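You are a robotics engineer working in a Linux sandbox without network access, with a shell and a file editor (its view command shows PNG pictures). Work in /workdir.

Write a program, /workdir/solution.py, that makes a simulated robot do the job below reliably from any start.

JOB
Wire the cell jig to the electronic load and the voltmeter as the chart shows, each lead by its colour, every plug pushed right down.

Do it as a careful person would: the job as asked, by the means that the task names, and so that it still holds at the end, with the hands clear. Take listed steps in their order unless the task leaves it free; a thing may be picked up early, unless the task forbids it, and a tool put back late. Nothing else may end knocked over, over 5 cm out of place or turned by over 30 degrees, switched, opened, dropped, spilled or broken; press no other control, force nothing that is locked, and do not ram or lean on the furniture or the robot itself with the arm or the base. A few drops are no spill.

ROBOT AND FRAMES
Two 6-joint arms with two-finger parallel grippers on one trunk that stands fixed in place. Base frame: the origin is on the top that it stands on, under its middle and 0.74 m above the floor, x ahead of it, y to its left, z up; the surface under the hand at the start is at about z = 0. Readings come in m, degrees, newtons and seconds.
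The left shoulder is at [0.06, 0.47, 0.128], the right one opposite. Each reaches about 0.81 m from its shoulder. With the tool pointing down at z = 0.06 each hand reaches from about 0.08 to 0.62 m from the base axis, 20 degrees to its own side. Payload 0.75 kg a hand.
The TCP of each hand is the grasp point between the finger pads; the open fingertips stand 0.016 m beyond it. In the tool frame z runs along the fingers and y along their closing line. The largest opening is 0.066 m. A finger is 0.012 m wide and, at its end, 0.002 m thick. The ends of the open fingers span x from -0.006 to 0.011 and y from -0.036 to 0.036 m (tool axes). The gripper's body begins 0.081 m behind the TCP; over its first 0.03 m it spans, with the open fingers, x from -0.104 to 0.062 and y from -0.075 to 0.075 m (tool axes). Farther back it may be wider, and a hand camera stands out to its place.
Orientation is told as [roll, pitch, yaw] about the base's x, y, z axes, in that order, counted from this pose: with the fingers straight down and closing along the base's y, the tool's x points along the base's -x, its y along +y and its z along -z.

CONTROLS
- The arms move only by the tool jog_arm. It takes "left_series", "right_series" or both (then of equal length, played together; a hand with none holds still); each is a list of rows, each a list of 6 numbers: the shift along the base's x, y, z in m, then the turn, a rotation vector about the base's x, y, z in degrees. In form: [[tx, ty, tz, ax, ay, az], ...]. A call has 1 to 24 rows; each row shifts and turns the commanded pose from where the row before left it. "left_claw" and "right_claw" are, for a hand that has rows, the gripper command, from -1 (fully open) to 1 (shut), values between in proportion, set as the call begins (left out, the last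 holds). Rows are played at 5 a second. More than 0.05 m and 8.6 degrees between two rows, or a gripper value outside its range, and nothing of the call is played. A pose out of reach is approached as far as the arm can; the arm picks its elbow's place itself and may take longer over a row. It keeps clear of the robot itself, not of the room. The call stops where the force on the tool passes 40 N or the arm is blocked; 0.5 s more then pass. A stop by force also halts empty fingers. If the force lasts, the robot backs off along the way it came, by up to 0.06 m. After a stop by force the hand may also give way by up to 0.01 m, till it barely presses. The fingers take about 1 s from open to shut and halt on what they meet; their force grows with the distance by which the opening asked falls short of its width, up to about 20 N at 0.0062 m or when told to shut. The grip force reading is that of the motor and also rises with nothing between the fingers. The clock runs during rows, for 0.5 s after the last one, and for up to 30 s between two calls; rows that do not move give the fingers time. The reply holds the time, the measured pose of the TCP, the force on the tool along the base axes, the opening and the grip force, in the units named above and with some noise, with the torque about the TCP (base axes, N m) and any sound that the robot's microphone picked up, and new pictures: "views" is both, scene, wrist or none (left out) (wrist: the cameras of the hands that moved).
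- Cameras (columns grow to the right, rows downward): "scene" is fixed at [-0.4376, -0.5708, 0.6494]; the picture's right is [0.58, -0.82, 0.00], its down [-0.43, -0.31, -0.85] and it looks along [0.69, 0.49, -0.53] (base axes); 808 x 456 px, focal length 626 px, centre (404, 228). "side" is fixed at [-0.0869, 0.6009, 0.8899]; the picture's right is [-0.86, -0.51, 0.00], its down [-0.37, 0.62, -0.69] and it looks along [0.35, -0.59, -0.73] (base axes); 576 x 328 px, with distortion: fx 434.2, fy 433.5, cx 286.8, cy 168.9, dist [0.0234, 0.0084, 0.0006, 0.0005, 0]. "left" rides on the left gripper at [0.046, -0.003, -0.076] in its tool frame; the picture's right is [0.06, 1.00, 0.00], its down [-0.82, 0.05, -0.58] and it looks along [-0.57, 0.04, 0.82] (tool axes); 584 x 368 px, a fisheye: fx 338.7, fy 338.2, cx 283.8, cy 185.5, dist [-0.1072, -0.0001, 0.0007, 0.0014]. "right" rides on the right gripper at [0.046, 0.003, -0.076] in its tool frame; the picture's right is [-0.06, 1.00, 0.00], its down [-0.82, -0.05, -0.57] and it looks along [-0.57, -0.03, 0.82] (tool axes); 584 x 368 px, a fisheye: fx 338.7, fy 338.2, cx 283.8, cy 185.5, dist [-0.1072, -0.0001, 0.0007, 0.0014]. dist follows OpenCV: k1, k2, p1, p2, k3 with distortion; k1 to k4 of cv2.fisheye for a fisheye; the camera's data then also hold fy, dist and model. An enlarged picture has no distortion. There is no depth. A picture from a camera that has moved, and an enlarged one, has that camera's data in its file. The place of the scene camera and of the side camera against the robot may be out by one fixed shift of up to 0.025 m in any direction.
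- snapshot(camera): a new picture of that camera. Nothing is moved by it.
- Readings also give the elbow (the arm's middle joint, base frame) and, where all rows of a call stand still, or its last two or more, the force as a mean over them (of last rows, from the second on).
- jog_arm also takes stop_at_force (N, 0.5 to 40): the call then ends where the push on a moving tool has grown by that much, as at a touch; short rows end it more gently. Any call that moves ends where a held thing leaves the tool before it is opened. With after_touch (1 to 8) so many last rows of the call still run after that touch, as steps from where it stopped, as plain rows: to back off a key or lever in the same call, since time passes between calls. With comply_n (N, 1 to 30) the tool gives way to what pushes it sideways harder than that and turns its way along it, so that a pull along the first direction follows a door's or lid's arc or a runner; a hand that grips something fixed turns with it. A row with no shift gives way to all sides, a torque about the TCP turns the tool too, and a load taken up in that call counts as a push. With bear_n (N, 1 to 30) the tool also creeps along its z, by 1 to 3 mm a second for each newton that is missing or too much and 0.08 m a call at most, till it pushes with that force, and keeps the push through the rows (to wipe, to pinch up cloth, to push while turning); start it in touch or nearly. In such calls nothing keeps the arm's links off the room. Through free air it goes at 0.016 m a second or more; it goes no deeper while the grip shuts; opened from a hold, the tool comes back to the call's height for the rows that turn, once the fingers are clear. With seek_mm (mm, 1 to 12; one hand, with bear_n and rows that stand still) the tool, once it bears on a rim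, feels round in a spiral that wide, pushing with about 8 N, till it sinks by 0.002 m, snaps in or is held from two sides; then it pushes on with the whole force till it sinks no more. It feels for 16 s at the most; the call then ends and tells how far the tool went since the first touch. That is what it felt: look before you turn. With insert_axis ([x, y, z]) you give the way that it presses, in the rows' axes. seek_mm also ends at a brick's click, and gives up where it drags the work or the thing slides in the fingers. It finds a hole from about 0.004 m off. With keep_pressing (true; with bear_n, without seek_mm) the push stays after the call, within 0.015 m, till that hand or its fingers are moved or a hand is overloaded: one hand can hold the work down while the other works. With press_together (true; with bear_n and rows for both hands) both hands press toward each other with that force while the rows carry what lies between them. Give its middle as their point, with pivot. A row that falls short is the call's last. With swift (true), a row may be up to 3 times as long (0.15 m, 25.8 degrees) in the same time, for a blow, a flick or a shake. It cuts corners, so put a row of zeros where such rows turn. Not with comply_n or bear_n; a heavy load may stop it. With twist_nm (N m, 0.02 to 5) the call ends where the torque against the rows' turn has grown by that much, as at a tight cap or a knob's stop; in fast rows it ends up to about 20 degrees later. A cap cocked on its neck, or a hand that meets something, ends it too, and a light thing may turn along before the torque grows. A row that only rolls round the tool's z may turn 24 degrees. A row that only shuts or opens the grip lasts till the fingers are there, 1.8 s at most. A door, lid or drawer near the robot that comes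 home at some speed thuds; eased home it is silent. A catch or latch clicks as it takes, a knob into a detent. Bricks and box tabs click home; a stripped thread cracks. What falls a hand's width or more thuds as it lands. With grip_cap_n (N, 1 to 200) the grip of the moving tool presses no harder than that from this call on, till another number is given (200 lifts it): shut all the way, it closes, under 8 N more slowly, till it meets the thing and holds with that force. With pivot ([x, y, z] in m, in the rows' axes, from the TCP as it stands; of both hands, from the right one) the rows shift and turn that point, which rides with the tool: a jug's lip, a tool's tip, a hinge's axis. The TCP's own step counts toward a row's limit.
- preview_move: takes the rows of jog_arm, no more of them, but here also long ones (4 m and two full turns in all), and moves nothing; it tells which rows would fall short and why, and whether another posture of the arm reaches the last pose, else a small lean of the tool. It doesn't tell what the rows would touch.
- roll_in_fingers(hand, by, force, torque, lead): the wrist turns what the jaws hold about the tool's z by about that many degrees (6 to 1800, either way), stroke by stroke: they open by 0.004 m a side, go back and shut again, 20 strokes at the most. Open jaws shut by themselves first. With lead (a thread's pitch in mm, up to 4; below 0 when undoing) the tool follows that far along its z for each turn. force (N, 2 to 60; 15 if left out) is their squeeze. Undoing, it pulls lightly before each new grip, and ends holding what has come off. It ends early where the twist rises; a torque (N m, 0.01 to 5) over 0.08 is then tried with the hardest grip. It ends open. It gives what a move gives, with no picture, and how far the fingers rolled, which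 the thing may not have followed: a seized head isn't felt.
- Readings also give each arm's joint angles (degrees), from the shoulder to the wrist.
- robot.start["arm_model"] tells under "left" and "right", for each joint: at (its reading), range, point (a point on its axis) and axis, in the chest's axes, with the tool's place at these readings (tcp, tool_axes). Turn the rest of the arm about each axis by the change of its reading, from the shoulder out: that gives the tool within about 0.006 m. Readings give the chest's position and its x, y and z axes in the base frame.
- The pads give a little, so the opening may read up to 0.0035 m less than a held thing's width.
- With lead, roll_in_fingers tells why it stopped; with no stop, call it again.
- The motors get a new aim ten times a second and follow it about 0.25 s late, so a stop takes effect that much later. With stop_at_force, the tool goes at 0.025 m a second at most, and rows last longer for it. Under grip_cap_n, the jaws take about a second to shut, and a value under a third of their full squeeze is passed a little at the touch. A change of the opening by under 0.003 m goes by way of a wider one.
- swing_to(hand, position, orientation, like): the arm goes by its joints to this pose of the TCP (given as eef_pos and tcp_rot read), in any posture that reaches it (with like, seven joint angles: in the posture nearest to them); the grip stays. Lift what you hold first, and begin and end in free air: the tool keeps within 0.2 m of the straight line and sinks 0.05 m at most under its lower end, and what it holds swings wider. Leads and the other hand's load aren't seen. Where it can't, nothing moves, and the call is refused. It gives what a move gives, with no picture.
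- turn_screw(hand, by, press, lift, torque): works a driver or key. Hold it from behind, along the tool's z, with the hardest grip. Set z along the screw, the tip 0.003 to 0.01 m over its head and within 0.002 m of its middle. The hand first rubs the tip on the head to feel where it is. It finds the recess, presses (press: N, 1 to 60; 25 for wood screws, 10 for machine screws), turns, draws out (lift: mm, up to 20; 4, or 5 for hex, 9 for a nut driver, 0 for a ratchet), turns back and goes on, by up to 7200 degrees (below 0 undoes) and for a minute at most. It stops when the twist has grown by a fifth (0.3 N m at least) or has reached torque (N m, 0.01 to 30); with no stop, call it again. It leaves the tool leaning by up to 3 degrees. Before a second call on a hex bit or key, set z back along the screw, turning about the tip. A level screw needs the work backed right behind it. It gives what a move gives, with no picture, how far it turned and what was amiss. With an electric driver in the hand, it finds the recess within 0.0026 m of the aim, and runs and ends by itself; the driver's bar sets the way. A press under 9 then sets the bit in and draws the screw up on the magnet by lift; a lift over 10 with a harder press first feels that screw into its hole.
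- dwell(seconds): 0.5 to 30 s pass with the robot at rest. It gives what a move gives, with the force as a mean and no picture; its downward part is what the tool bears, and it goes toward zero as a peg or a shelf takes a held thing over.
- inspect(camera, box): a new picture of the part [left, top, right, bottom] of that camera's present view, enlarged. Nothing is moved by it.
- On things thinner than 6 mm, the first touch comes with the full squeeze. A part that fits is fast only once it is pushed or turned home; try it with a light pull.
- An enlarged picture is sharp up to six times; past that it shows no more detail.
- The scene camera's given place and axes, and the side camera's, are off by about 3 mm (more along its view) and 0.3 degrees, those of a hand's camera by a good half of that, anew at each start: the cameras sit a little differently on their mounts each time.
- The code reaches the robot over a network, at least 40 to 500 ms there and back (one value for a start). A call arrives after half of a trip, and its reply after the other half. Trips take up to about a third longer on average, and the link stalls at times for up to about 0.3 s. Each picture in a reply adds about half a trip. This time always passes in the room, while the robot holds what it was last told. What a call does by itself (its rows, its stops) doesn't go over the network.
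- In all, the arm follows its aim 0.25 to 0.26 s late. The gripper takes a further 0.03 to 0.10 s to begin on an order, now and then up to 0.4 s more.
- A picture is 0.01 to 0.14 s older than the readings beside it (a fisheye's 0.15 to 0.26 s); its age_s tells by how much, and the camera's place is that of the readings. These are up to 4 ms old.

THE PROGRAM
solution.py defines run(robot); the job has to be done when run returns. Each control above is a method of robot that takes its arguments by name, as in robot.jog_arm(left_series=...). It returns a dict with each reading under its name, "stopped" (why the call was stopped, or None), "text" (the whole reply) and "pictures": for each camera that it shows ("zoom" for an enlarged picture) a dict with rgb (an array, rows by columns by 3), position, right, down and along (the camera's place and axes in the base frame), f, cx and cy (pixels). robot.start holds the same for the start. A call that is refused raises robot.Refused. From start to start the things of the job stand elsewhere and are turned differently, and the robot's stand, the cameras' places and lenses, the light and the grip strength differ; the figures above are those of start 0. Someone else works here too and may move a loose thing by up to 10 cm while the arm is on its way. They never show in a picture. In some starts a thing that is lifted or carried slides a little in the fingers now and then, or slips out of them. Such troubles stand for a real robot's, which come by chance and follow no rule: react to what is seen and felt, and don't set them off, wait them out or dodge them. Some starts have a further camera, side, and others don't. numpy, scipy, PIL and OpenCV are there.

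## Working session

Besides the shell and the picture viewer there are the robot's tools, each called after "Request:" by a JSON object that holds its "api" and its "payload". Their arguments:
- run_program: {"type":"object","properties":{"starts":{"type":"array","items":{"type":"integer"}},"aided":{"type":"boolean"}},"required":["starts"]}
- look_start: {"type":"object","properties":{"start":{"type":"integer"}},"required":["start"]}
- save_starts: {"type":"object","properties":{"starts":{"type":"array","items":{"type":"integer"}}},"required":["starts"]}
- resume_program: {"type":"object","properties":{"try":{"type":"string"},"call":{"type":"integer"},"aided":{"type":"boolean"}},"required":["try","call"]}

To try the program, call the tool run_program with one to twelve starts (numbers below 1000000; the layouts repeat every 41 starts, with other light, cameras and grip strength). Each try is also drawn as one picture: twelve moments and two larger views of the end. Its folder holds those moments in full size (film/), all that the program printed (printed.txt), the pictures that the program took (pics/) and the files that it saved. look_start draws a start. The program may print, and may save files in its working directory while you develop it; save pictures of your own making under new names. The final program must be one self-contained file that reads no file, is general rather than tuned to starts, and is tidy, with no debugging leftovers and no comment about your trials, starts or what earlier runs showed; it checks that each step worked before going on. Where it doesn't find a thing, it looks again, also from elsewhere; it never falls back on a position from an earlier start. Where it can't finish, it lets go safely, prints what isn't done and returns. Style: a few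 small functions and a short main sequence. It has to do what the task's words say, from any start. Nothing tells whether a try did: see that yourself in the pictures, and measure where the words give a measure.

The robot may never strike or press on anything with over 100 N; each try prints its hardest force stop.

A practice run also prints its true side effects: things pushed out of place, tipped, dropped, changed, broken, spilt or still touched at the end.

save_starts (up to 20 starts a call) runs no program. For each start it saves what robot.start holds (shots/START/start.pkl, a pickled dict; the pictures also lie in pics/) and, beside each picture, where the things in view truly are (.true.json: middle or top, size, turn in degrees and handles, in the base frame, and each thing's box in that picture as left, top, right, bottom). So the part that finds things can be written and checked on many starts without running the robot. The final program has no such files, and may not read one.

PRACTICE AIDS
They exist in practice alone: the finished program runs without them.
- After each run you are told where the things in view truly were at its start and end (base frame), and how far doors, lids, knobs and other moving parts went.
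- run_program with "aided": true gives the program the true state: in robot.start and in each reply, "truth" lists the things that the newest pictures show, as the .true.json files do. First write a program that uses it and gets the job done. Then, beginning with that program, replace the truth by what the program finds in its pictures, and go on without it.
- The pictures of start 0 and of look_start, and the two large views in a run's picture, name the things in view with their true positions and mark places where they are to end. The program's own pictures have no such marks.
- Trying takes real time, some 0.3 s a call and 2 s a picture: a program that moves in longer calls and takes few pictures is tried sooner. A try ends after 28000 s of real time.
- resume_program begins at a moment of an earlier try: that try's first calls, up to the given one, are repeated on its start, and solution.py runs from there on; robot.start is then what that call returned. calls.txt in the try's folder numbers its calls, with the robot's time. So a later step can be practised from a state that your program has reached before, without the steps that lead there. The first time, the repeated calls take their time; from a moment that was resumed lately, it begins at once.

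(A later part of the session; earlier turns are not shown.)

Request:
{"api": "run_program", "payload": {"starts": [40,6151,6152,6153,6155,6156,6157,6165,6170,6171,6172,6186]}}

```text
start 40: the program ran to its end; ended at 487 s after 397 calls; force stops 0; side effects: none; picture: runs/041_start40/film.png
truly, at the start (base frame, m): red test lead middle [0.254, -0.009, 0.003]; red banana plug middle [0.256, 0.215, 0.007], turned -98.0 degrees; red banana plug middle [0.252, -0.232, 0.007], turned -99.0 degrees; black test lead middle [0.309, 0.041, 0.004]; black banana plug middle [0.296, 0.263, 0.007], turned -57.0 degrees; black banana plug middle [0.29, -0.181, 0.007], turned 114.0 degrees; yellow test lead middle [0.174, 0.036, 0.003]; yellow banana plug middle [0.162, 0.259, 0.007], turned -94.0 degrees; yellow banana plug middle [0.185, -0.187, 0.007], turned -95.0 degrees; blue test lead middle [0.312, -0.09, 0.003]; blue banana plug middle [0.287, 0.13, 0.007], turned 170.0 degrees; blue banana plug middle [0.341, -0.311, 0.007], turned 138.0 degrees; electronic load middle [0.437, 0.176, 0.023], turned -84.0 degrees; bench voltmeter middle [0.443, -0.228, 0.02], turned -86.0 degrees; cell test jig middle [0.442, -0.025, 0.029], turned -90.0 degrees; cell sensing card middle [0.383, 0.433, 0.026], turned -90.0 degrees
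truly, at the end (base frame, m): red test lead middle [0.445, 0.088, 0.133]; red banana plug middle [0.393, 0.197, 0.058], turned -174.0 degrees; red banana plug middle [0.4, 0.044, 0.046], turned -4.0 degrees; black test lead middle [0.446, 0.032, 0.138]; black banana plug middle [0.398, 0.147, 0.058], turned -178.0 degrees; black banana plug middle [0.396, -0.088, 0.046], turned 1.0 degrees; yellow test lead middle [0.433, -0.132, 0.143]; yellow banana plug middle [0.398, 0.0, 0.046], turned 171.0 degrees; yellow banana plug middle [0.404, -0.255, 0.052], turned 3.0 degrees; blue test lead middle [0.449, -0.126, 0.144]; blue banana plug middle [0.397, -0.044, 0.046], turned 172.0 degrees; blue banana plug middle [0.4, -0.205, 0.052], turned 3.0 degrees; green terminal plug middle [0.325, 0.433, 0.019], turned -90.0 degrees; silver knob middle [0.26, 0.473, 0.014], turned 90.0 degrees; cell sensing card middle [0.383, 0.433, 0.026], turned -90.0 degrees; yellow blade fuse middle [0.325, 0.513, 0.018], turned -90.0 degrees

start 6151: the program ran to its end; ended at 558 s after 422 calls; force stops 0; side effects: none; picture: runs/041_start6151/film.png
truly, at the start (base frame, m): red test lead middle [0.257, -0.024, 0.003]; red banana plug middle [0.254, 0.2, 0.007], turned -97.0 degrees; red banana plug middle [0.26, -0.247, 0.007], turned -98.0 degrees; black test lead middle [0.306, -0.119, 0.003]; black banana plug middle [0.322, 0.099, 0.011], turned -133.0 degrees; black banana plug middle [0.314, -0.34, 0.007], turned 161.0 degrees; yellow test lead middle [0.181, -0.034, 0.003]; yellow banana plug middle [0.203, 0.188, 0.007], turned -103.0 degrees; yellow banana plug middle [0.159, -0.257, 0.007], turned -104.0 degrees; blue test lead middle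 [0.318, -0.042, 0.004]; blue banana plug middle [0.317, 0.181, 0.007], turned -89.0 degrees; blue banana plug middle [0.328, -0.264, 0.007], turned 115.0 degrees; electronic load middle [0.44, 0.2, 0.023], turned -95.0 degrees; bench voltmeter middle [0.428, -0.233, 0.02], turned -88.0 degrees; cell test jig middle [0.442, -0.025, 0.029], turned -90.0 degrees; cell sensing card middle [0.383, 0.433, 0.026], turned -90.0 degrees
truly, at the end (base frame, m): red test lead middle [0.46, 0.125, 0.126]; red banana plug middle [0.401, 0.229, 0.058], turned -179.0 degrees; red banana plug middle [0.4, 0.044, 0.046], turned -2.0 degrees; black test lead middle [0.396, 0.03, 0.068]; black banana plug middle [0.396, 0.179, 0.058], turned -179.0 degrees; black banana plug middle [0.397, -0.088, 0.046], turned 15.0 degrees; yellow test lead middle [0.436, -0.142, 0.127]; yellow banana plug middle [0.399, 0.0, 0.046], turned 167.0 degrees; yellow banana plug middle [0.386, -0.26, 0.052], turned 0.0 degrees; blue test lead middle [0.384, -0.094, 0.061]; blue banana plug middle [0.398, -0.044, 0.046], turned -177.0 degrees; blue banana plug middle [0.384, -0.21, 0.052], turned 94.0 degrees; green terminal plug middle [0.325, 0.433, 0.019], turned -90.0 degrees; silver knob middle [0.26, 0.473, 0.014], turned 90.0 degrees; cell sensing card middle [0.383, 0.433, 0.026], turned -90.0 degrees; yellow blade fuse middle [0.325, 0.513, 0.018], turned -90.0 degrees

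start 6152: the program ran to its end; ended at 549 s after 433 calls; force stops 0; side effects: none; picture: runs/041_start6152/film.png
truly, at the start (base frame, m): red test lead middle [0.212, -0.176, 0.003]; red banana plug middle [0.215, 0.047, 0.007], turned -98.0 degrees; red banana plug middle [0.209, -0.4, 0.007], turned -99.0 degrees; black test lead middle [0.285, -0.12, 0.003]; black banana plug middle [0.285, 0.103, 0.007], turned -104.0 degrees; black banana plug middle [0.285, -0.343, 0.007], turned -105.0 degrees; yellow test lead middle [0.132, -0.089, 0.003]; yellow banana plug middle [0.167, 0.132, 0.007], turned -106.0 degrees; yellow banana plug middle [0.098, -0.31, 0.007], turned -107.0 degrees; blue test lead middle [0.243, -0.168, 0.003]; blue banana plug middle [0.246, 0.055, 0.007], turned -98.0 degrees; blue banana plug middle [0.24, -0.392, 0.007], turned -99.0 degrees; red clock module middle [0.395, 0.413, 0.016], turned 90.0 degrees; blue relay middle [0.333, 0.413, 0.024], turned -90.0 degrees; cell sensing card middle [0.395, 0.333, 0.026], turned 90.0 degrees; yellow blade fuse middle [0.275, 0.413, 0.018], turned -90.0 degrees
truly, at the end (base frame, m): red test lead middle [0.402, 0.004, 0.129]; red banana plug middle [0.348, 0.119, 0.058], turned 91.0 degrees; red banana plug middle [0.35, -0.059, 0.046], turned -22.0 degrees; black test lead middle [0.393, -0.053, 0.135]; black banana plug middle [0.35, 0.069, 0.058], turned 176.0 degrees; black banana plug middle [0.35, -0.191, 0.046], turned -2.0 degrees; yellow test lead middle [0.347, -0.249, 0.096]; yellow banana plug middle [0.35, -0.103, 0.046], turned 162.0 degrees; yellow banana plug middle [0.338, -0.34, 0.052], turned -21.0 degrees; blue test lead middle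 [0.377, -0.229, 0.162]; blue banana plug middle [0.35, -0.147, 0.046], turned 153.0 degrees; blue banana plug middle [0.348, -0.291, 0.052], turned -11.0 degrees; green terminal plug middle [0.275, 0.333, 0.019], turned -90.0 degrees; silver knob middle [0.21, 0.373, 0.014], turned 90.0 degrees; cell sensing card middle [0.333, 0.333, 0.026], turned -90.0 degrees; yellow blade fuse middle [0.275, 0.413, 0.018], turned -90.0 degrees

start 6153: the program ran to its end; ended at 632 s after 412 calls; force stops 0; side effects: none; picture: runs/041_start6153/film.png
truly, at the start (base frame, m): red test lead middle [0.175, 0.109, 0.003]; red banana plug middle [0.173, 0.332, 0.007], turned -97.0 degrees; red banana plug middle [0.177, -0.115, 0.007], turned -98.0 degrees; black test lead middle [0.293, 0.046, 0.003]; black banana plug middle [0.292, 0.269, 0.007], turned -97.0 degrees; black banana plug middle [0.295, -0.178, 0.007], turned -98.0 degrees; yellow test lead middle [0.157, -0.057, 0.003]; yellow banana plug middle [0.141, 0.165, 0.007], turned -93.0 degrees; yellow banana plug middle [0.173, -0.28, 0.007], turned -94.0 degrees; blue test lead middle [0.243, 0.081, 0.003]; blue banana plug middle [0.235, 0.304, 0.007], turned -95.0 degrees; blue banana plug middle [0.251, -0.143, 0.007], turned -96.0 degrees; electronic load middle [0.392, 0.226, 0.023], turned -87.0 degrees; bench voltmeter middle [0.39, -0.171, 0.02], turned -91.0 degrees; cell test jig middle [0.392, 0.025, 0.029], turned -90.0 degrees; wiring chart middle [0.577, 0.067, 0.133], turned -90.0 degrees
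truly, at the end (base frame, m): red test lead middle [0.364, 0.208, 0.095]; red banana plug middle [0.348, 0.248, 0.058], turned -179.0 degrees; red banana plug middle [0.348, 0.09, 0.046], turned 2.0 degrees; black test lead middle [0.392, 0.081, 0.143]; black banana plug middle [0.351, 0.199, 0.058], turned -180.0 degrees; black banana plug middle [0.35, -0.042, 0.046], turned -3.0 degrees; yellow test lead middle [0.388, -0.086, 0.138]; yellow banana plug middle [0.349, 0.046, 0.046], turned -180.0 degrees; yellow banana plug middle [0.348, -0.195, 0.052], turned 1.0 degrees; blue test lead middle [0.398, -0.066, 0.142]; blue banana plug middle [0.349, 0.002, 0.046], turned 176.0 degrees; blue banana plug middle [0.349, -0.146, 0.052], turned -9.0 degrees; green terminal plug middle [0.275, 0.483, 0.019], turned -90.0 degrees; cell sensing card middle [0.333, 0.483, 0.026], turned -90.0 degrees; silver knob middle [0.21, 0.523, 0.014], turned 90.0 degrees; electronic load middle [0.392, 0.226, 0.023], turned -87.0 degrees

start 6155: the program ran to its end; ended at 562 s after 460 calls; force stops 0; side effects: none; picture: runs/041_start6155/film.png
truly, at the start (base frame, m): red test lead middle [0.175, 0.17, 0.003]; red banana plug middle [0.179, 0.393, 0.007], turned -98.0 degrees; red banana plug middle [0.172, -0.054, 0.007], turned -99.0 degrees; black test lead middle [0.226, 0.067, 0.004]; black banana plug middle [0.237, 0.29, 0.007], turned -62.0 degrees; black banana plug middle [0.179, -0.15, 0.007], turned 111.0 degrees; yellow test lead middle [0.109, -0.054, 0.003]; yellow banana plug middle [0.068, 0.166, 0.007], turned -87.0 degrees; yellow banana plug middle [0.15, -0.274, 0.007], turned -88.0 degrees; blue test lead middle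 [0.227, -0.064, 0.003]; blue banana plug middle [0.197, 0.157, 0.007], turned -145.0 degrees; blue banana plug middle [0.261, -0.284, 0.007], turned -158.0 degrees; cell test jig middle [0.342, 0.025, 0.029], turned -90.0 degrees; bench voltmeter middle [0.328, -0.177, 0.02], turned -89.0 degrees; wiring chart middle [0.524, 0.025, 0.133], turned -90.0 degrees; electronic load middle [0.333, 0.247, 0.023], turned -92.0 degrees
truly, at the end (base frame, m): red test lead middle [0.358, 0.172, 0.123]; red banana plug middle [0.292, 0.274, 0.058], turned -157.0 degrees; red banana plug middle [0.3, 0.091, 0.046], turned 3.0 degrees; black test lead middle [0.345, 0.089, 0.125]; black banana plug middle [0.291, 0.224, 0.058], turned -177.0 degrees; black banana plug middle [0.3, -0.041, 0.046], turned -1.0 degrees; yellow test lead middle [0.342, -0.087, 0.127]; yellow banana plug middle [0.3, 0.047, 0.046], turned -178.0 degrees; yellow banana plug middle [0.287, -0.202, 0.052], turned 0.0 degrees; blue test lead middle [0.357, -0.08, 0.096]; blue banana plug middle [0.3, 0.003, 0.046], turned 179.0 degrees; blue banana plug middle [0.286, -0.152, 0.052], turned -6.0 degrees; electronic load middle [0.333, 0.247, 0.023], turned -92.0 degrees; cell sensing card middle [0.283, 0.483, 0.026], turned -90.0 degrees; green terminal plug middle [0.225, 0.483, 0.019], turned -90.0 degrees; bench voltmeter middle [0.328, -0.176, 0.02], turned -89.0 degrees
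Setback: could not line the plug up with the red socket of the load.

start 6156: the program ran to its end; ended at 514 s after 423 calls; force stops 0; side effects: none; picture: runs/041_start6156/film.png
truly, at the start (base frame, m): red test lead middle [0.261, 0.169, 0.003]; red banana plug middle [0.284, 0.392, 0.007], turned -103.0 degrees; red banana plug middle [0.238, -0.053, 0.007], turned -103.0 degrees; black test lead middle [0.3, 0.069, 0.003]; black banana plug middle [0.259, 0.287, 0.007], turned 140.0 degrees; black banana plug middle [0.34, -0.15, 0.007], turned 143.0 degrees; yellow test lead middle [0.183, -0.051, 0.003]; yellow banana plug middle [0.224, 0.169, 0.007], turned -108.0 degrees; yellow banana plug middle [0.142, -0.271, 0.007], turned -109.0 degrees; blue test lead middle [0.301, -0.026, 0.004]; blue banana plug middle [0.337, 0.187, 0.007], turned 103.0 degrees; blue banana plug middle [0.325, -0.245, 0.007], turned -46.0 degrees; bench voltmeter middle [0.435, -0.197, 0.02], turned -89.0 degrees; electronic load middle [0.445, 0.22, 0.023], turned -91.0 degrees; cell test jig middle [0.442, 0.025, 0.029], turned -90.0 degrees; wiring chart middle [0.627, -0.011, 0.133], turned -90.0 degrees
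truly, at the end (base frame, m): red test lead middle [0.445, 0.172, 0.156]; red banana plug middle [0.404, 0.246, 0.058], turned 180.0 degrees; red banana plug middle [0.4, 0.091, 0.046], turned 8.0 degrees; black test lead middle [0.44, 0.067, 0.145]; black banana plug middle [0.403, 0.196, 0.058], turned 180.0 degrees; black banana plug middle [0.4, -0.041, 0.046], turned 19.0 degrees; yellow test lead middle [0.419, -0.099, 0.142]; yellow banana plug middle [0.4, 0.047, 0.046], turned -180.0 degrees; yellow banana plug middle [0.394, -0.222, 0.052], turned 5.0 degrees; blue test lead middle [0.438, -0.091, 0.151]; blue banana plug middle [0.4, 0.003, 0.046], turned -179.0 degrees; blue banana plug middle [0.393, -0.172, 0.052], turned 4.0 degrees; green terminal plug middle [0.325, 0.483, 0.019], turned -90.0 degrees; silver knob middle [0.26, 0.523, 0.014], turned 90.0 degrees; cell sensing card middle [0.383, 0.483, 0.026], turned -90.0 degrees; bench voltmeter middle [0.435, -0.197, 0.02], turned -89.0 degrees

start 6157: the program ran to its end; ended at 590 s after 416 calls; force stops 0; side effects: none; picture: runs/041_start6157/film.png
truly, at the start (base frame, m): red test lead middle [0.148, -0.065, 0.003]; red banana plug middle [0.149, 0.158, 0.007], turned -98.0 degrees; red banana plug middle [0.147, -0.289, 0.007], turned -99.0 degrees; black test lead middle [0.23, -0.081, 0.003]; black banana plug middle [0.227, 0.142, 0.007], turned -89.0 degrees; black banana plug middle [0.228, -0.305, 0.007], turned -87.0 degrees; yellow test lead middle [0.125, 0.011, 0.003]; yellow banana plug middle [0.137, 0.234, 0.007], turned -101.0 degrees; yellow banana plug middle [0.112, -0.212, 0.007], turned -102.0 degrees; blue test lead middle [0.213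, -0.157, 0.003]; blue banana plug middle [0.21, 0.066, 0.007], turned -92.0 degrees; blue banana plug middle [0.219, -0.381, 0.007], turned -96.0 degrees; electronic load middle [0.327, 0.125, 0.023], turned -86.0 degrees; cell test jig middle [0.342, -0.075, 0.029], turned -90.0 degrees; wiring chart middle [0.519, -0.089, 0.133], turned -90.0 degrees; bench voltmeter middle [0.338, -0.283, 0.02], turned -94.0 degrees
truly, at the end (base frame, m): red test lead middle [0.344, 0.044, 0.132]; red banana plug middle [0.283, 0.147, 0.058], turned -179.0 degrees; red banana plug middle [0.3, -0.009, 0.046], turned -10.0 degrees; black test lead middle [0.342, -0.011, 0.134]; black banana plug middle [0.287, 0.097, 0.058], turned -179.0 degrees; black banana plug middle [0.3, -0.141, 0.046], turned -5.0 degrees; yellow test lead middle [0.323, -0.183, 0.148]; yellow banana plug middle [0.3, -0.053, 0.046], turned -178.0 degrees; yellow banana plug middle [0.295, -0.304, 0.052], turned -15.0 degrees; blue test lead middle [0.362, -0.175, 0.126]; blue banana plug middle [0.3, -0.097, 0.046], turned 177.0 degrees; blue banana plug middle [0.299, -0.254, 0.052], turned -5.0 degrees; cell sensing card middle [0.283, 0.383, 0.026], turned -90.0 degrees; green terminal plug middle [0.225, 0.383, 0.019], turned -90.0 degrees; silver knob middle [0.16, 0.423, 0.014], turned 90.0 degrees; cell sensing card middle [0.345, 0.383, 0.026], turned 90.0 degrees

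start 6165: the program ran to its end; ended at 732 s after 449 calls; force stops 0; side effects: none; picture: runs/041_start6165/film.png
truly, at the start (base frame, m): red test lead middle [0.135, 0.137, 0.003]; red banana plug middle [0.123, 0.36, 0.007], turned -89.0 degrees; red banana plug middle [0.134, -0.087, 0.007], turned -104.0 degrees; black test lead middle [0.244, 0.097, 0.003]; black banana plug middle [0.236, 0.32, 0.007], turned -95.0 degrees; black banana plug middle [0.252, -0.127, 0.007], turned -96.0 degrees; yellow test lead middle [0.078, 0.059, 0.003]; yellow banana plug middle [0.066, 0.282, 0.007], turned -94.0 degrees; yellow banana plug middle [0.089, -0.165, 0.007], turned -95.0 degrees; blue test lead middle [0.164, 0.043, 0.003]; blue banana plug middle [0.175, 0.266, 0.007], turned -100.0 degrees; blue banana plug middle [0.153, -0.18, 0.007], turned -100.0 degrees; bench voltmeter middle [0.343, -0.129, 0.02], turned -92.0 degrees; cell test jig middle [0.342, 0.075, 0.029], turned -90.0 degrees; electronic load middle [0.329, 0.275, 0.023], turned -93.0 degrees; wiring chart middle [0.524, 0.075, 0.133], turned -90.0 degrees
truly, at the end (base frame, m): red test lead middle [0.345, 0.205, 0.104]; red banana plug middle [0.288, 0.302, 0.058], turned -171.0 degrees; red banana plug middle [0.297, 0.139, 0.046], turned 21.0 degrees; black test lead middle [0.353, 0.132, 0.105]; black banana plug middle [0.286, 0.252, 0.058], turned 179.0 degrees; black banana plug middle [0.3, 0.007, 0.046], turned -13.0 degrees; yellow test lead middle [0.329, -0.041, 0.095]; yellow banana plug middle [0.298, 0.094, 0.046], turned 179.0 degrees; yellow banana plug middle [0.3, -0.152, 0.052], turned -3.0 degrees; blue test lead middle [0.3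, -0.038, 0.061]; blue banana plug middle [0.299, 0.051, 0.046], turned 161.0 degrees; blue banana plug middle [0.302, -0.103, 0.052], turned -3.0 degrees; electronic load middle [0.329, 0.275, 0.023], turned -93.0 degrees; cell sensing card middle [0.283, 0.533, 0.026], turned -90.0 degrees; green terminal plug middle [0.225, 0.533, 0.019], turned -90.0 degrees; cell sensing card middle [0.345, 0.533, 0.026], turned 90.0 degrees

start 6170: the program ran to its end; ended at 501 s after 410 calls; force stops 0; side effects: none; picture: runs/041_start6170/film.png
truly, at the start (base frame, m): red test lead middle [0.203, 0.118, 0.003]; red banana plug middle [0.216, 0.341, 0.007], turned -101.0 degrees; red banana plug middle [0.19, -0.105, 0.007], turned -102.0 degrees; black test lead middle [0.28, -0.019, 0.003]; black banana plug middle [0.281, 0.205, 0.007], turned -97.0 degrees; black banana plug middle [0.28, -0.242, 0.007], turned -98.0 degrees; yellow test lead middle [0.133, -0.036, 0.003]; yellow banana plug middle [0.087, 0.183, 0.007], turned -85.0 degrees; yellow banana plug middle [0.179, -0.254, 0.007], turned -87.0 degrees; blue test lead middle [0.242, -0.114, 0.003]; blue banana plug middle [0.247, 0.109, 0.007], turned -99.0 degrees; blue banana plug middle [0.238, -0.338, 0.007], turned -100.0 degrees; bench voltmeter middle [0.376, -0.229, 0.02], turned -89.0 degrees; electronic load middle [0.384, 0.199, 0.023], turned -85.0 degrees; cell test jig middle [0.392, -0.025, 0.029], turned -90.0 degrees; wiring chart middle [0.576, -0.013, 0.133], turned -88.0 degrees
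truly, at the end (base frame, m): red test lead middle [0.398, 0.112, 0.13]; red banana plug middle [0.34, 0.22, 0.058], turned 179.0 degrees; red banana plug middle [0.349, 0.04, 0.046], turned -13.0 degrees; black test lead middle [0.392, 0.048, 0.132]; black banana plug middle [0.344, 0.171, 0.058], turned 179.0 degrees; black banana plug middle [0.35, -0.092, 0.046], turned -2.0 degrees; yellow test lead middle [0.37, -0.138, 0.145]; yellow banana plug middle [0.349, -0.004, 0.046], turned 170.0 degrees; yellow banana plug middle [0.334, -0.255, 0.052], turned -2.0 degrees; blue test lead middle [0.381, -0.14, 0.154]; blue banana plug middle [0.35, -0.048, 0.046], turned 175.0 degrees; blue banana plug middle [0.333, -0.205, 0.052], turned -6.0 degrees; green terminal plug middle [0.275, 0.433, 0.019], turned -90.0 degrees; cell sensing card middle [0.333, 0.433, 0.026], turned -90.0 degrees; silver knob middle [0.21, 0.473, 0.014], turned 90.0 degrees; yellow blade fuse middle [0.275, 0.513, 0.018], turned -90.0 degrees

start 6171: the program ran to its end; ended at 560 s after 433 calls; force stops 0; side effects: none; picture: runs/041_start6171/film.png
truly, at the start (base frame, m): red test lead middle [0.255, -0.06, 0.003]; red banana plug middle [0.255, 0.164, 0.007], turned -104.0 degrees; red banana plug middle [0.255, -0.283, 0.007], turned -105.0 degrees; black test lead middle [0.337, -0.107, 0.003]; black banana plug middle [0.329, 0.116, 0.007], turned -95.0 degrees; black banana plug middle [0.345, -0.33, 0.007], turned -96.0 degrees; yellow test lead middle [0.217, -0.157, 0.003]; yellow banana plug middle [0.208, 0.066, 0.007], turned -95.0 degrees; yellow banana plug middle [0.226, -0.381, 0.007], turned -96.0 degrees; blue test lead middle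 [0.293, -0.001, 0.003]; blue banana plug middle [0.299, 0.222, 0.007], turned -99.0 degrees; blue banana plug middle [0.287, -0.225, 0.007], turned -100.0 degrees; electronic load middle [0.439, 0.126, 0.023], turned -84.0 degrees; cell test jig middle [0.442, -0.075, 0.029], turned -90.0 degrees; bench voltmeter middle [0.44, -0.279, 0.02], turned -88.0 degrees; wiring chart middle [0.624, -0.075, 0.133], turned -90.0 degrees
truly, at the end (base frame, m): red test lead middle [0.439, 0.041, 0.148]; red banana plug middle [0.395, 0.146, 0.058], turned -176.0 degrees; red banana plug middle [0.4, -0.009, 0.046], turned -7.0 degrees; black test lead middle [0.436, -0.012, 0.148]; black banana plug middle [0.4, 0.096, 0.058], turned -177.0 degrees; black banana plug middle [0.4, -0.141, 0.046], turned -1.0 degrees; yellow test lead middle [0.397, -0.16, 0.08]; yellow banana plug middle [0.4, -0.053, 0.046], turned 172.0 degrees; yellow banana plug middle [0.399, -0.305, 0.052], turned -1.0 degrees; blue test lead middle [0.413, -0.157, 0.081]; blue banana plug middle [0.4, -0.097, 0.046], turned 176.0 degrees; blue banana plug middle [0.398, -0.255, 0.052], turned -12.0 degrees; silver knob middle [0.26, 0.423, 0.014], turned 90.0 degrees; green terminal plug middle [0.325, 0.383, 0.019], turned -90.0 degrees; cell sensing card middle [0.383, 0.383, 0.026], turned -90.0 degrees; yellow blade fuse middle [0.325, 0.463, 0.018], turned -90.0 degrees

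start 6172: the program ran to its end; ended at 521 s after 427 calls; force stops 0; side effects: none; picture: runs/041_start6172/film.png
truly, at the start (base frame, m): red test lead middle [0.209, -0.111, 0.003]; red banana plug middle [0.202, 0.111, 0.007], turned 116.0 degrees; red banana plug middle [0.216, -0.334, 0.007], turned -171.0 degrees; black test lead middle [0.285, -0.02, 0.003]; black banana plug middle [0.285, 0.203, 0.007], turned -104.0 degrees; black banana plug middle [0.285, -0.243, 0.007], turned -105.0 degrees; yellow test lead middle [0.184, 0.045, 0.003]; yellow banana plug middle [0.227, 0.264, 0.007], turned -133.0 degrees; yellow banana plug middle [0.147, -0.175, 0.007], turned -117.0 degrees; blue test lead middle [0.245, -0.033, 0.003]; blue banana plug middle [0.245, 0.19, 0.007], turned -104.0 degrees; blue banana plug middle [0.245, -0.256, 0.007], turned -105.0 degrees; bench voltmeter middle [0.377, -0.21, 0.02], turned -88.0 degrees; electronic load middle [0.384, 0.176, 0.023], turned -96.0 degrees; cell test jig middle [0.392, -0.025, 0.029], turned -90.0 degrees; wiring chart middle [0.58, 0.001, 0.133], turned -91.0 degrees
truly, at the end (base frame, m): red test lead middle [0.389, 0.096, 0.145]; red banana plug middle [0.345, 0.205, 0.058], turned 174.0 degrees; red banana plug middle [0.35, 0.041, 0.046], turned -7.0 degrees; black test lead middle [0.384, 0.044, 0.143]; black banana plug middle [0.34, 0.155, 0.058], turned 179.0 degrees; black banana plug middle [0.35, -0.091, 0.046], turned -2.0 degrees; yellow test lead middle [0.373, -0.128, 0.15]; yellow banana plug middle [0.35, -0.003, 0.046], turned 159.0 degrees; yellow banana plug middle [0.337, -0.237, 0.052], turned -2.0 degrees; blue test lead middle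 [0.396, -0.125, 0.141]; blue banana plug middle [0.35, -0.047, 0.046], turned 154.0 degrees; blue banana plug middle [0.335, -0.187, 0.052], turned -12.0 degrees; green terminal plug middle [0.275, 0.433, 0.019], turned -90.0 degrees; cell sensing card middle [0.333, 0.433, 0.026], turned -90.0 degrees; silver knob middle [0.21, 0.473, 0.014], turned 90.0 degrees; yellow blade fuse middle [0.275, 0.513, 0.018], turned -90.0 degrees

start 6186: the program ran to its end; ended at 600 s after 442 calls; force stops 0; side effects: none; picture: runs/041_start6186/film.png
truly, at the start (base frame, m): red test lead middle [0.166, -0.017, 0.003]; red banana plug middle [0.153, 0.206, 0.007], turned -94.0 degrees; red banana plug middle [0.178, -0.24, 0.007], turned -95.0 degrees; black test lead middle [0.241, -0.011, 0.003]; black banana plug middle [0.229, 0.212, 0.007], turned -94.0 degrees; black banana plug middle [0.254, -0.234, 0.007], turned -95.0 degrees; yellow test lead middle [0.099, 0.039, 0.003]; yellow banana plug middle [0.086, 0.262, 0.007], turned -94.0 degrees; yellow banana plug middle [0.113, -0.184, 0.007], turned -95.0 degrees; blue test lead middle [0.184, 0.158, 0.003]; blue banana plug middle [0.174, 0.381, 0.007], turned -95.0 degrees; blue banana plug middle [0.193, -0.066, 0.007], turned -96.0 degrees; bench voltmeter middle [0.339, -0.118, 0.02], turned -98.0 degrees; cell test jig middle [0.342, 0.075, 0.029], turned -90.0 degrees; wiring chart middle [0.524, 0.075, 0.133], turned -90.0 degrees; electronic load middle [0.327, 0.294, 0.023], turned -89.0 degrees
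truly, at the end (base frame, m): red test lead middle [0.249, 0.209, 0.075]; red banana plug middle [0.285, 0.318, 0.058], turned 105.0 degrees; red banana plug middle [0.295, 0.137, 0.046], turned -72.0 degrees; black test lead middle [0.299, 0.117, 0.142]; black banana plug middle [0.286, 0.268, 0.058], turned -175.0 degrees; black banana plug middle [0.3, 0.006, 0.046], turned -8.0 degrees; yellow test lead middle [0.298, -0.043, 0.092]; yellow banana plug middle [0.297, 0.093, 0.046], turned 180.0 degrees; yellow banana plug middle [0.294, -0.137, 0.052], turned -1.0 degrees; blue test lead middle [0.319, 0.002, 0.078]; blue banana plug middle [0.298, 0.05, 0.046], turned 164.0 degrees; blue banana plug middle [0.301, -0.087, 0.052], turned -1.0 degrees; electronic load middle [0.327, 0.294, 0.023], turned -89.0 degrees; cell sensing card middle [0.283, 0.533, 0.026], turned -90.0 degrees; green terminal plug middle [0.225, 0.533, 0.019], turned -90.0 degrees; cell sensing card middle [0.345, 0.533, 0.026], turned 90.0 degrees
```

```bash
cd /workdir && md5sum solution.py && ls runs/041_start40 runs/041_start6155 && cat runs/041_start6155/printed.txt && wc -l runs/041_start6155/calls.txt
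```

```text
5f8cd620460dd2fccc5f7e8963e980b7  solution.py
runs/041_start40:
calls.txt
film
film.png
pics
printed.txt
solution.py

runs/041_start6155:
calls.txt
film
film.png
pics
printed.txt
solution.py
Setback: could not line the plug up with the red socket of the load.
460 runs/041_start6155/calls.txt
```

View /workdir/runs/041_start40/film.png

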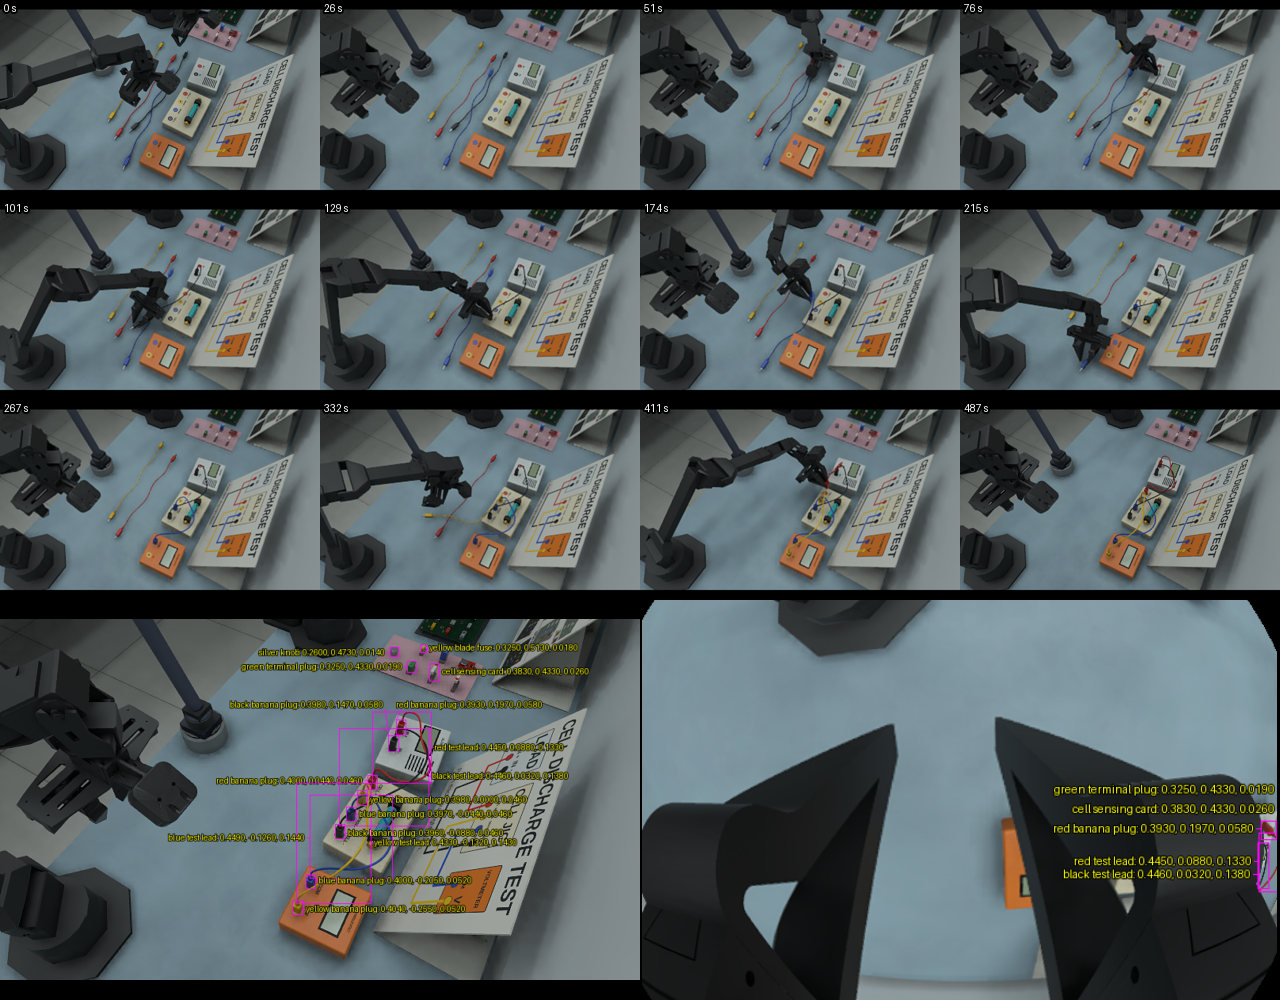

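```bash
cd /workdir && cut -c1-200 runs/041_start6155/calls.txt | head -5; ls runs/041_start6155/pics | grep png | tr '\n' ' ' | head -c 4000; echo; grep -n "could not line" -B45 -A12 solution.py | head -150
```

```text
1 1.8 s jog_arm
2 4.3 s jog_arm
3 6.1 s jog_arm
4 6.2 s inspect
5 8.1 s jog_arm
000_left.png 000_right.png 000_scene.png 000_side.png 005_zoom.png 008_zoom.png 011_zoom.png 014_zoom.png 017_zoom.png 019_zoom.png 023_zoom.png 027_zoom.png 031_zoom.png 034_zoom.png 037_zoom.png 039_zoom.png 043_zoom.png 045_zoom.png 048_zoom.png 051_zoom.png 054_zoom.png 056_zoom.png 061_zoom.png 063_zoom.png 065_zoom.png 067_zoom.png 070_zoom.png 072_zoom.png 074_zoom.png 077_zoom.png 079_zoom.png 086_zoom.png 094_zoom.png 096_zoom.png 100_zoom.png 102_zoom.png 105_zoom.png 108_zoom.png 111_zoom.png 115_zoom.png 118_zoom.png 120_zoom.png 122_zoom.png 127_zoom.png 129_zoom.png 131_zoom.png 133_zoom.png 142_zoom.png 150_zoom.png 154_zoom.png 156_zoom.png 160_zoom.png 162_zoom.png 164_zoom.png 167_zoom.png 170_zoom.png 172_zoom.png 175_zoom.png 178_zoom.png 180_zoom.png 182_zoom.png 186_zoom.png 188_zoom.png 191_zoom.png 193_zoom.png 195_zoom.png 197_zoom.png 207_zoom.png 215_zoom.png 217_zoom.png 219_zoom.png 222_zoom.png 225_zoom.png 228_zoom.png 230_zoom.png 232_zoom.png 234_zoom.png 239_zoom.png 241_zoom.png 243_zoom.png 245_zoom.png 247_zoom.png 250_zoom.png 257_zoom.png 265_zoom.png 267_zoom.png 270_zoom.png 272_zoom.png 275_zoom.png 278_zoom.png 280_zoom.png 283_zoom.png 286_zoom.png 293_zoom.png 296_zoom.png 299_zoom.png 302_zoom.png 305_zoom.png 309_zoom.png 311_zoom.png 313_zoom.png 316_zoom.png 318_zoom.png 321_zoom.png 324_zoom.png 326_zoom.png 328_zoom.png 332_zoom.png 334_zoom.png 336_zoom.png 338_zoom.png 340_zoom.png 348_zoom.png 355_zoom.png 358_zoom.png 361_zoom.png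 363_zoom.png 366_zoom.png 368_zoom.png 371_zoom.png 373_zoom.png 375_zoom.png 377_zoom.png 381_zoom.png 384_zoom.png 386_zoom.png 388_zoom.png 390_zoom.png 392_zoom.png 394_zoom.png 401_zoom.png 408_zoom.png 411_zoom.png 414_zoom.png 416_zoom.png 419_zoom.png 421_zoom.png 425_zoom.png 427_zoom.png 429_zoom.png 431_zoom.png 435_zoom.png 437_zoom.png 439_zoom.png 441_zoom.png 443_zoom.png 445_zoom.png 448_zoom.png 450_zoom.png 452_zoom.png 459_zoom.png 466_zoom.png 469_zoom.png 471_zoom.png 474_zoom.png 476_zoom.png 479_zoom.png 481_zoom.png 483_zoom.png 485_zoom.png 489_zoom.png 491_zoom.png 493_zoom.png 496_zoom.png 502_zoom.png 
1064-    @property
1065-    def tip(self):
1066-        """The place of the pin's tip in the frame of the ring."""
1067-        return self.ring.to_local((self.arm.pose @ self.grip.inverse()).to_base([TIP, 0, 0]))
1068-
1069-    @property
1070-    def entered(self):
1071-        return self.snapped or holding(self.arm) and self.tip[2] < -0.0035 and np.hypot(*self.tip[:2]) < 0.008
1072-
1073-    def goal(self, height, back=0.0):
1074-        return upright(self.ring, self.azimuth, height, back) @ self.grip
1075-
1076-    def glide(self, height, short=0.0):
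1077-        """The pose at that height in which the camera sees the tip so far short of the hole."""
1078-        down, _, back = unit([TIP, 0, 0] - self.grip.to_base(CAMERA))
1079-        return self.goal(height, short - height * back / max(down, 0.28))
1080-
1081-    def survey(self, span, box=HELD, least=0.7):
1082-        """Look at plug and ring."""
1083-        view = self.arm.look(box)
1084-        self.grip = sight_held(self.arm, view, self.socket.colour, self.grip)
1085-        self.ring = track(view, RingShape, self.socket.colour, self.ring, span, least)
1086-        if self.bench.is_partner(self.socket, self.ring.p):
1087-            self.ring = level(self.socket.place)
1088-            raise Setback(f"took another ring for that of {self.socket}")
1089-
1090-    def measure(self, span=0.0):
1091-        """Look at plug and ring from close by, taking their attitudes as known."""
1092-        view = self.arm.look(HELD)
1093-        self.grip = sight_held(self.arm, view, self.socket.colour, self.grip, settled=True)
1094-        self.ring = track(view, RingShape, self.socket.colour, self.ring, span, least=0.3, slack=(8, 8, 8, 0.3, 0.3, 1))
1095-
1096-    def advance(self, pose):
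1097-        if not self.workable:
1098-            raise Setback(f"the {self.socket.colour} plug has slipped in the fingers")
1099-        self.arm.steer(pose)
1100-
1101-    def find_ring(self):
1102-        """Carry the plug to where the ring comes into view; where it does not, tip the camera farther down."""
1103-        for nod, aside, least in ((0, 0, 0.7), (20, 0.03, 0.7), (35, -0.03, 0.5)):
1104-            if self.workable:
1105-                tipped = upright(self.ring, self.azimuth, 0.08, 0.06) @ Pose([0, aside, 0], about("y", -nod))
1106-                bring(self.bench, self.arm, tipped @ self.grip if nod else self.glide(0.045, short=-0.025))
1107-                with suppress(Setback):
1108-                    return self.survey(0.1 if nod else 0.08, WIDE, least)
1109:        raise Setback(f"could not line the plug up with {self.socket}")
1110-
1111-    def line_up(self):
1112-        """Bring the tip to just over the hole. A cable may lie before it and hide the ring, so the pin hops there."""
1113-        for height, short in ((0.032, -0.016), (0.012, 0.016)):
1114-            self.advance(self.glide(height, short))
1115-            with suppress(Setback):
1116-                self.survey(0.03)
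1117-        self.advance(self.goal(0.035, back=0.025))
1118-        self.advance(self.goal(0.03))
1119-        for height in (0.008, 0.004, 0.003, 0.003):
1120-            self.advance(self.goal(height))
1121-            self.trail = self.arm.pose.p - self.arm.aim.p
```

View /workdir/runs/041_start6155/film.png

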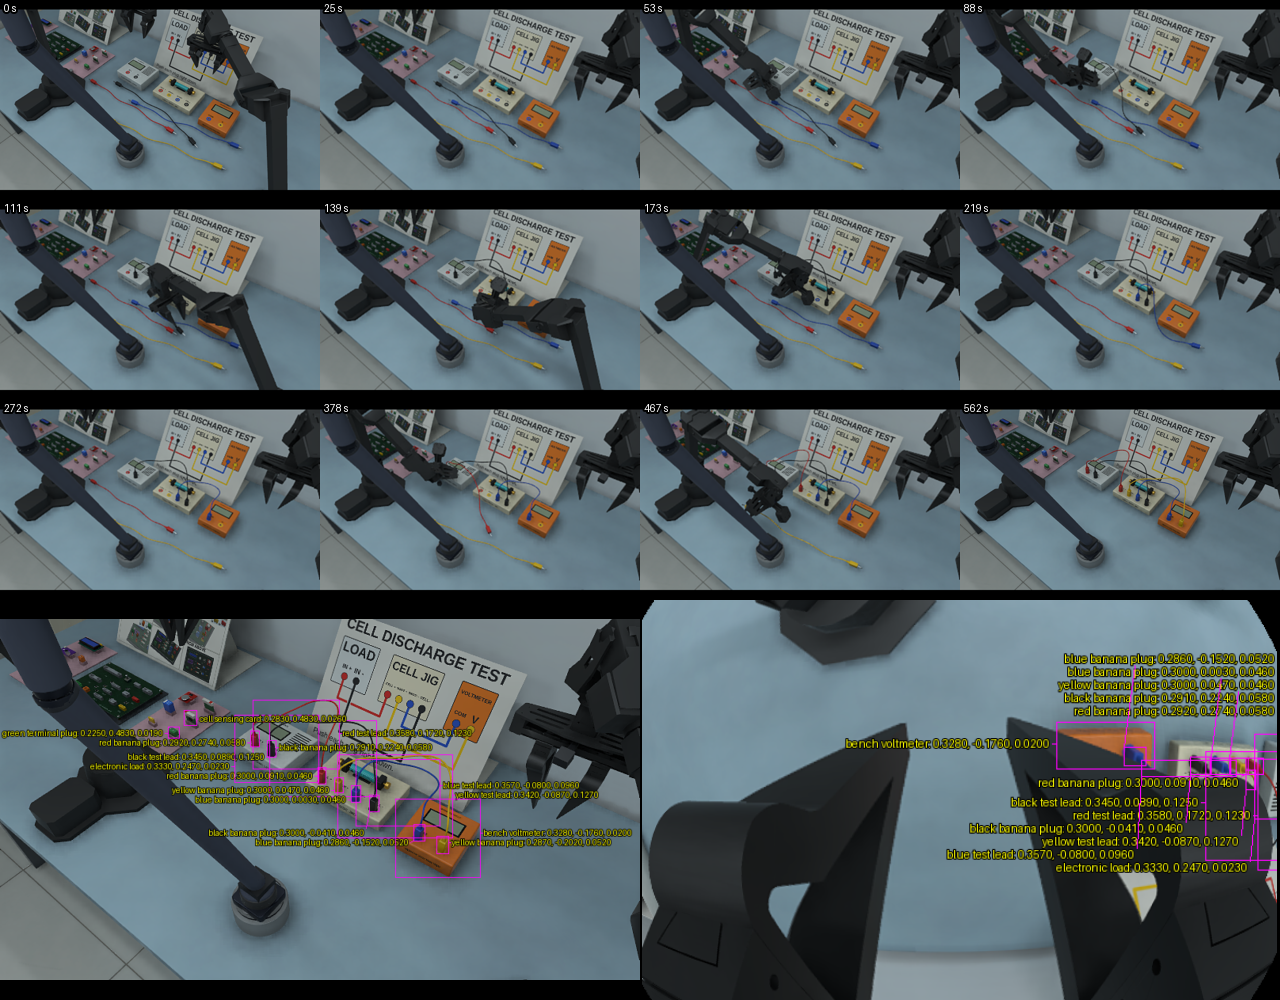

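```bash
cd /workdir && python - <<'E'
from PIL import Image, ImageDraw
import os
ns=[272,275,278,280,283,286,293,296,299,302,305,309]
W,H=400,300
im=Image.new('RGB',(W*4,H*3))
for i,n in enumerate(ns):
    a=Image.open(f'runs/041_start6155/pics/{n:03d}_zoom.png').convert('RGB'); a.thumbnail((W,H))
    d=ImageDraw.Draw(a); d.text((4,4),str(n),fill=(255,255,0))
    im.paste(a,((i%4)*W,(i//4)*H))
os.makedirs('dev/out',exist_ok=True)
im.save('dev/out/s6155.png')
E
sed -n 240,285p runs/041_start6155/calls.txt | tr '\n' ';'
```

```text
240 287.8 s inspect;241 288.9 s jog_arm;242 293.3 s jog_arm;243 293.4 s inspect;244 295.8 s jog_arm;245 295.9 s inspect;246 297.0 s jog_arm;247 298.9 s jog_arm;248 299.0 s inspect;249 304.8 s jog_arm;250 304.9 s inspect;251 306.1 s jog_arm;252 311.3 s jog_arm;253 313.3 s jog_arm;254 314.2 s jog_arm;255 315.8 s jog_arm;256 319.0 s jog_arm;257 319.1 s inspect;258 320.9 s jog_arm;259 320.9 s inspect;260 322.9 s jog_arm;261 325.1 s jog_arm;262 325.2 s inspect;263 328.0 s jog_arm;264 329.1 s jog_arm;265 329.2 s inspect;266 331.3 s jog_arm;267 333.5 s jog_arm;268 333.5 s inspect;269 336.1 s jog_arm;270 337.8 s jog_arm;271 337.9 s inspect;272 342.7 s jog_arm;273 342.7 s inspect;274 344.7 s jog_arm;275 344.8 s inspect;276 345.8 s jog_arm;277 348.4 s jog_arm;278 348.5 s inspect;279 350.4 s jog_arm;280 350.4 s inspect;281 351.7 s jog_arm;282 353.7 s jog_arm;283 353.8 s inspect;284 358.5 s jog_arm;285 358.5 s inspect;
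```

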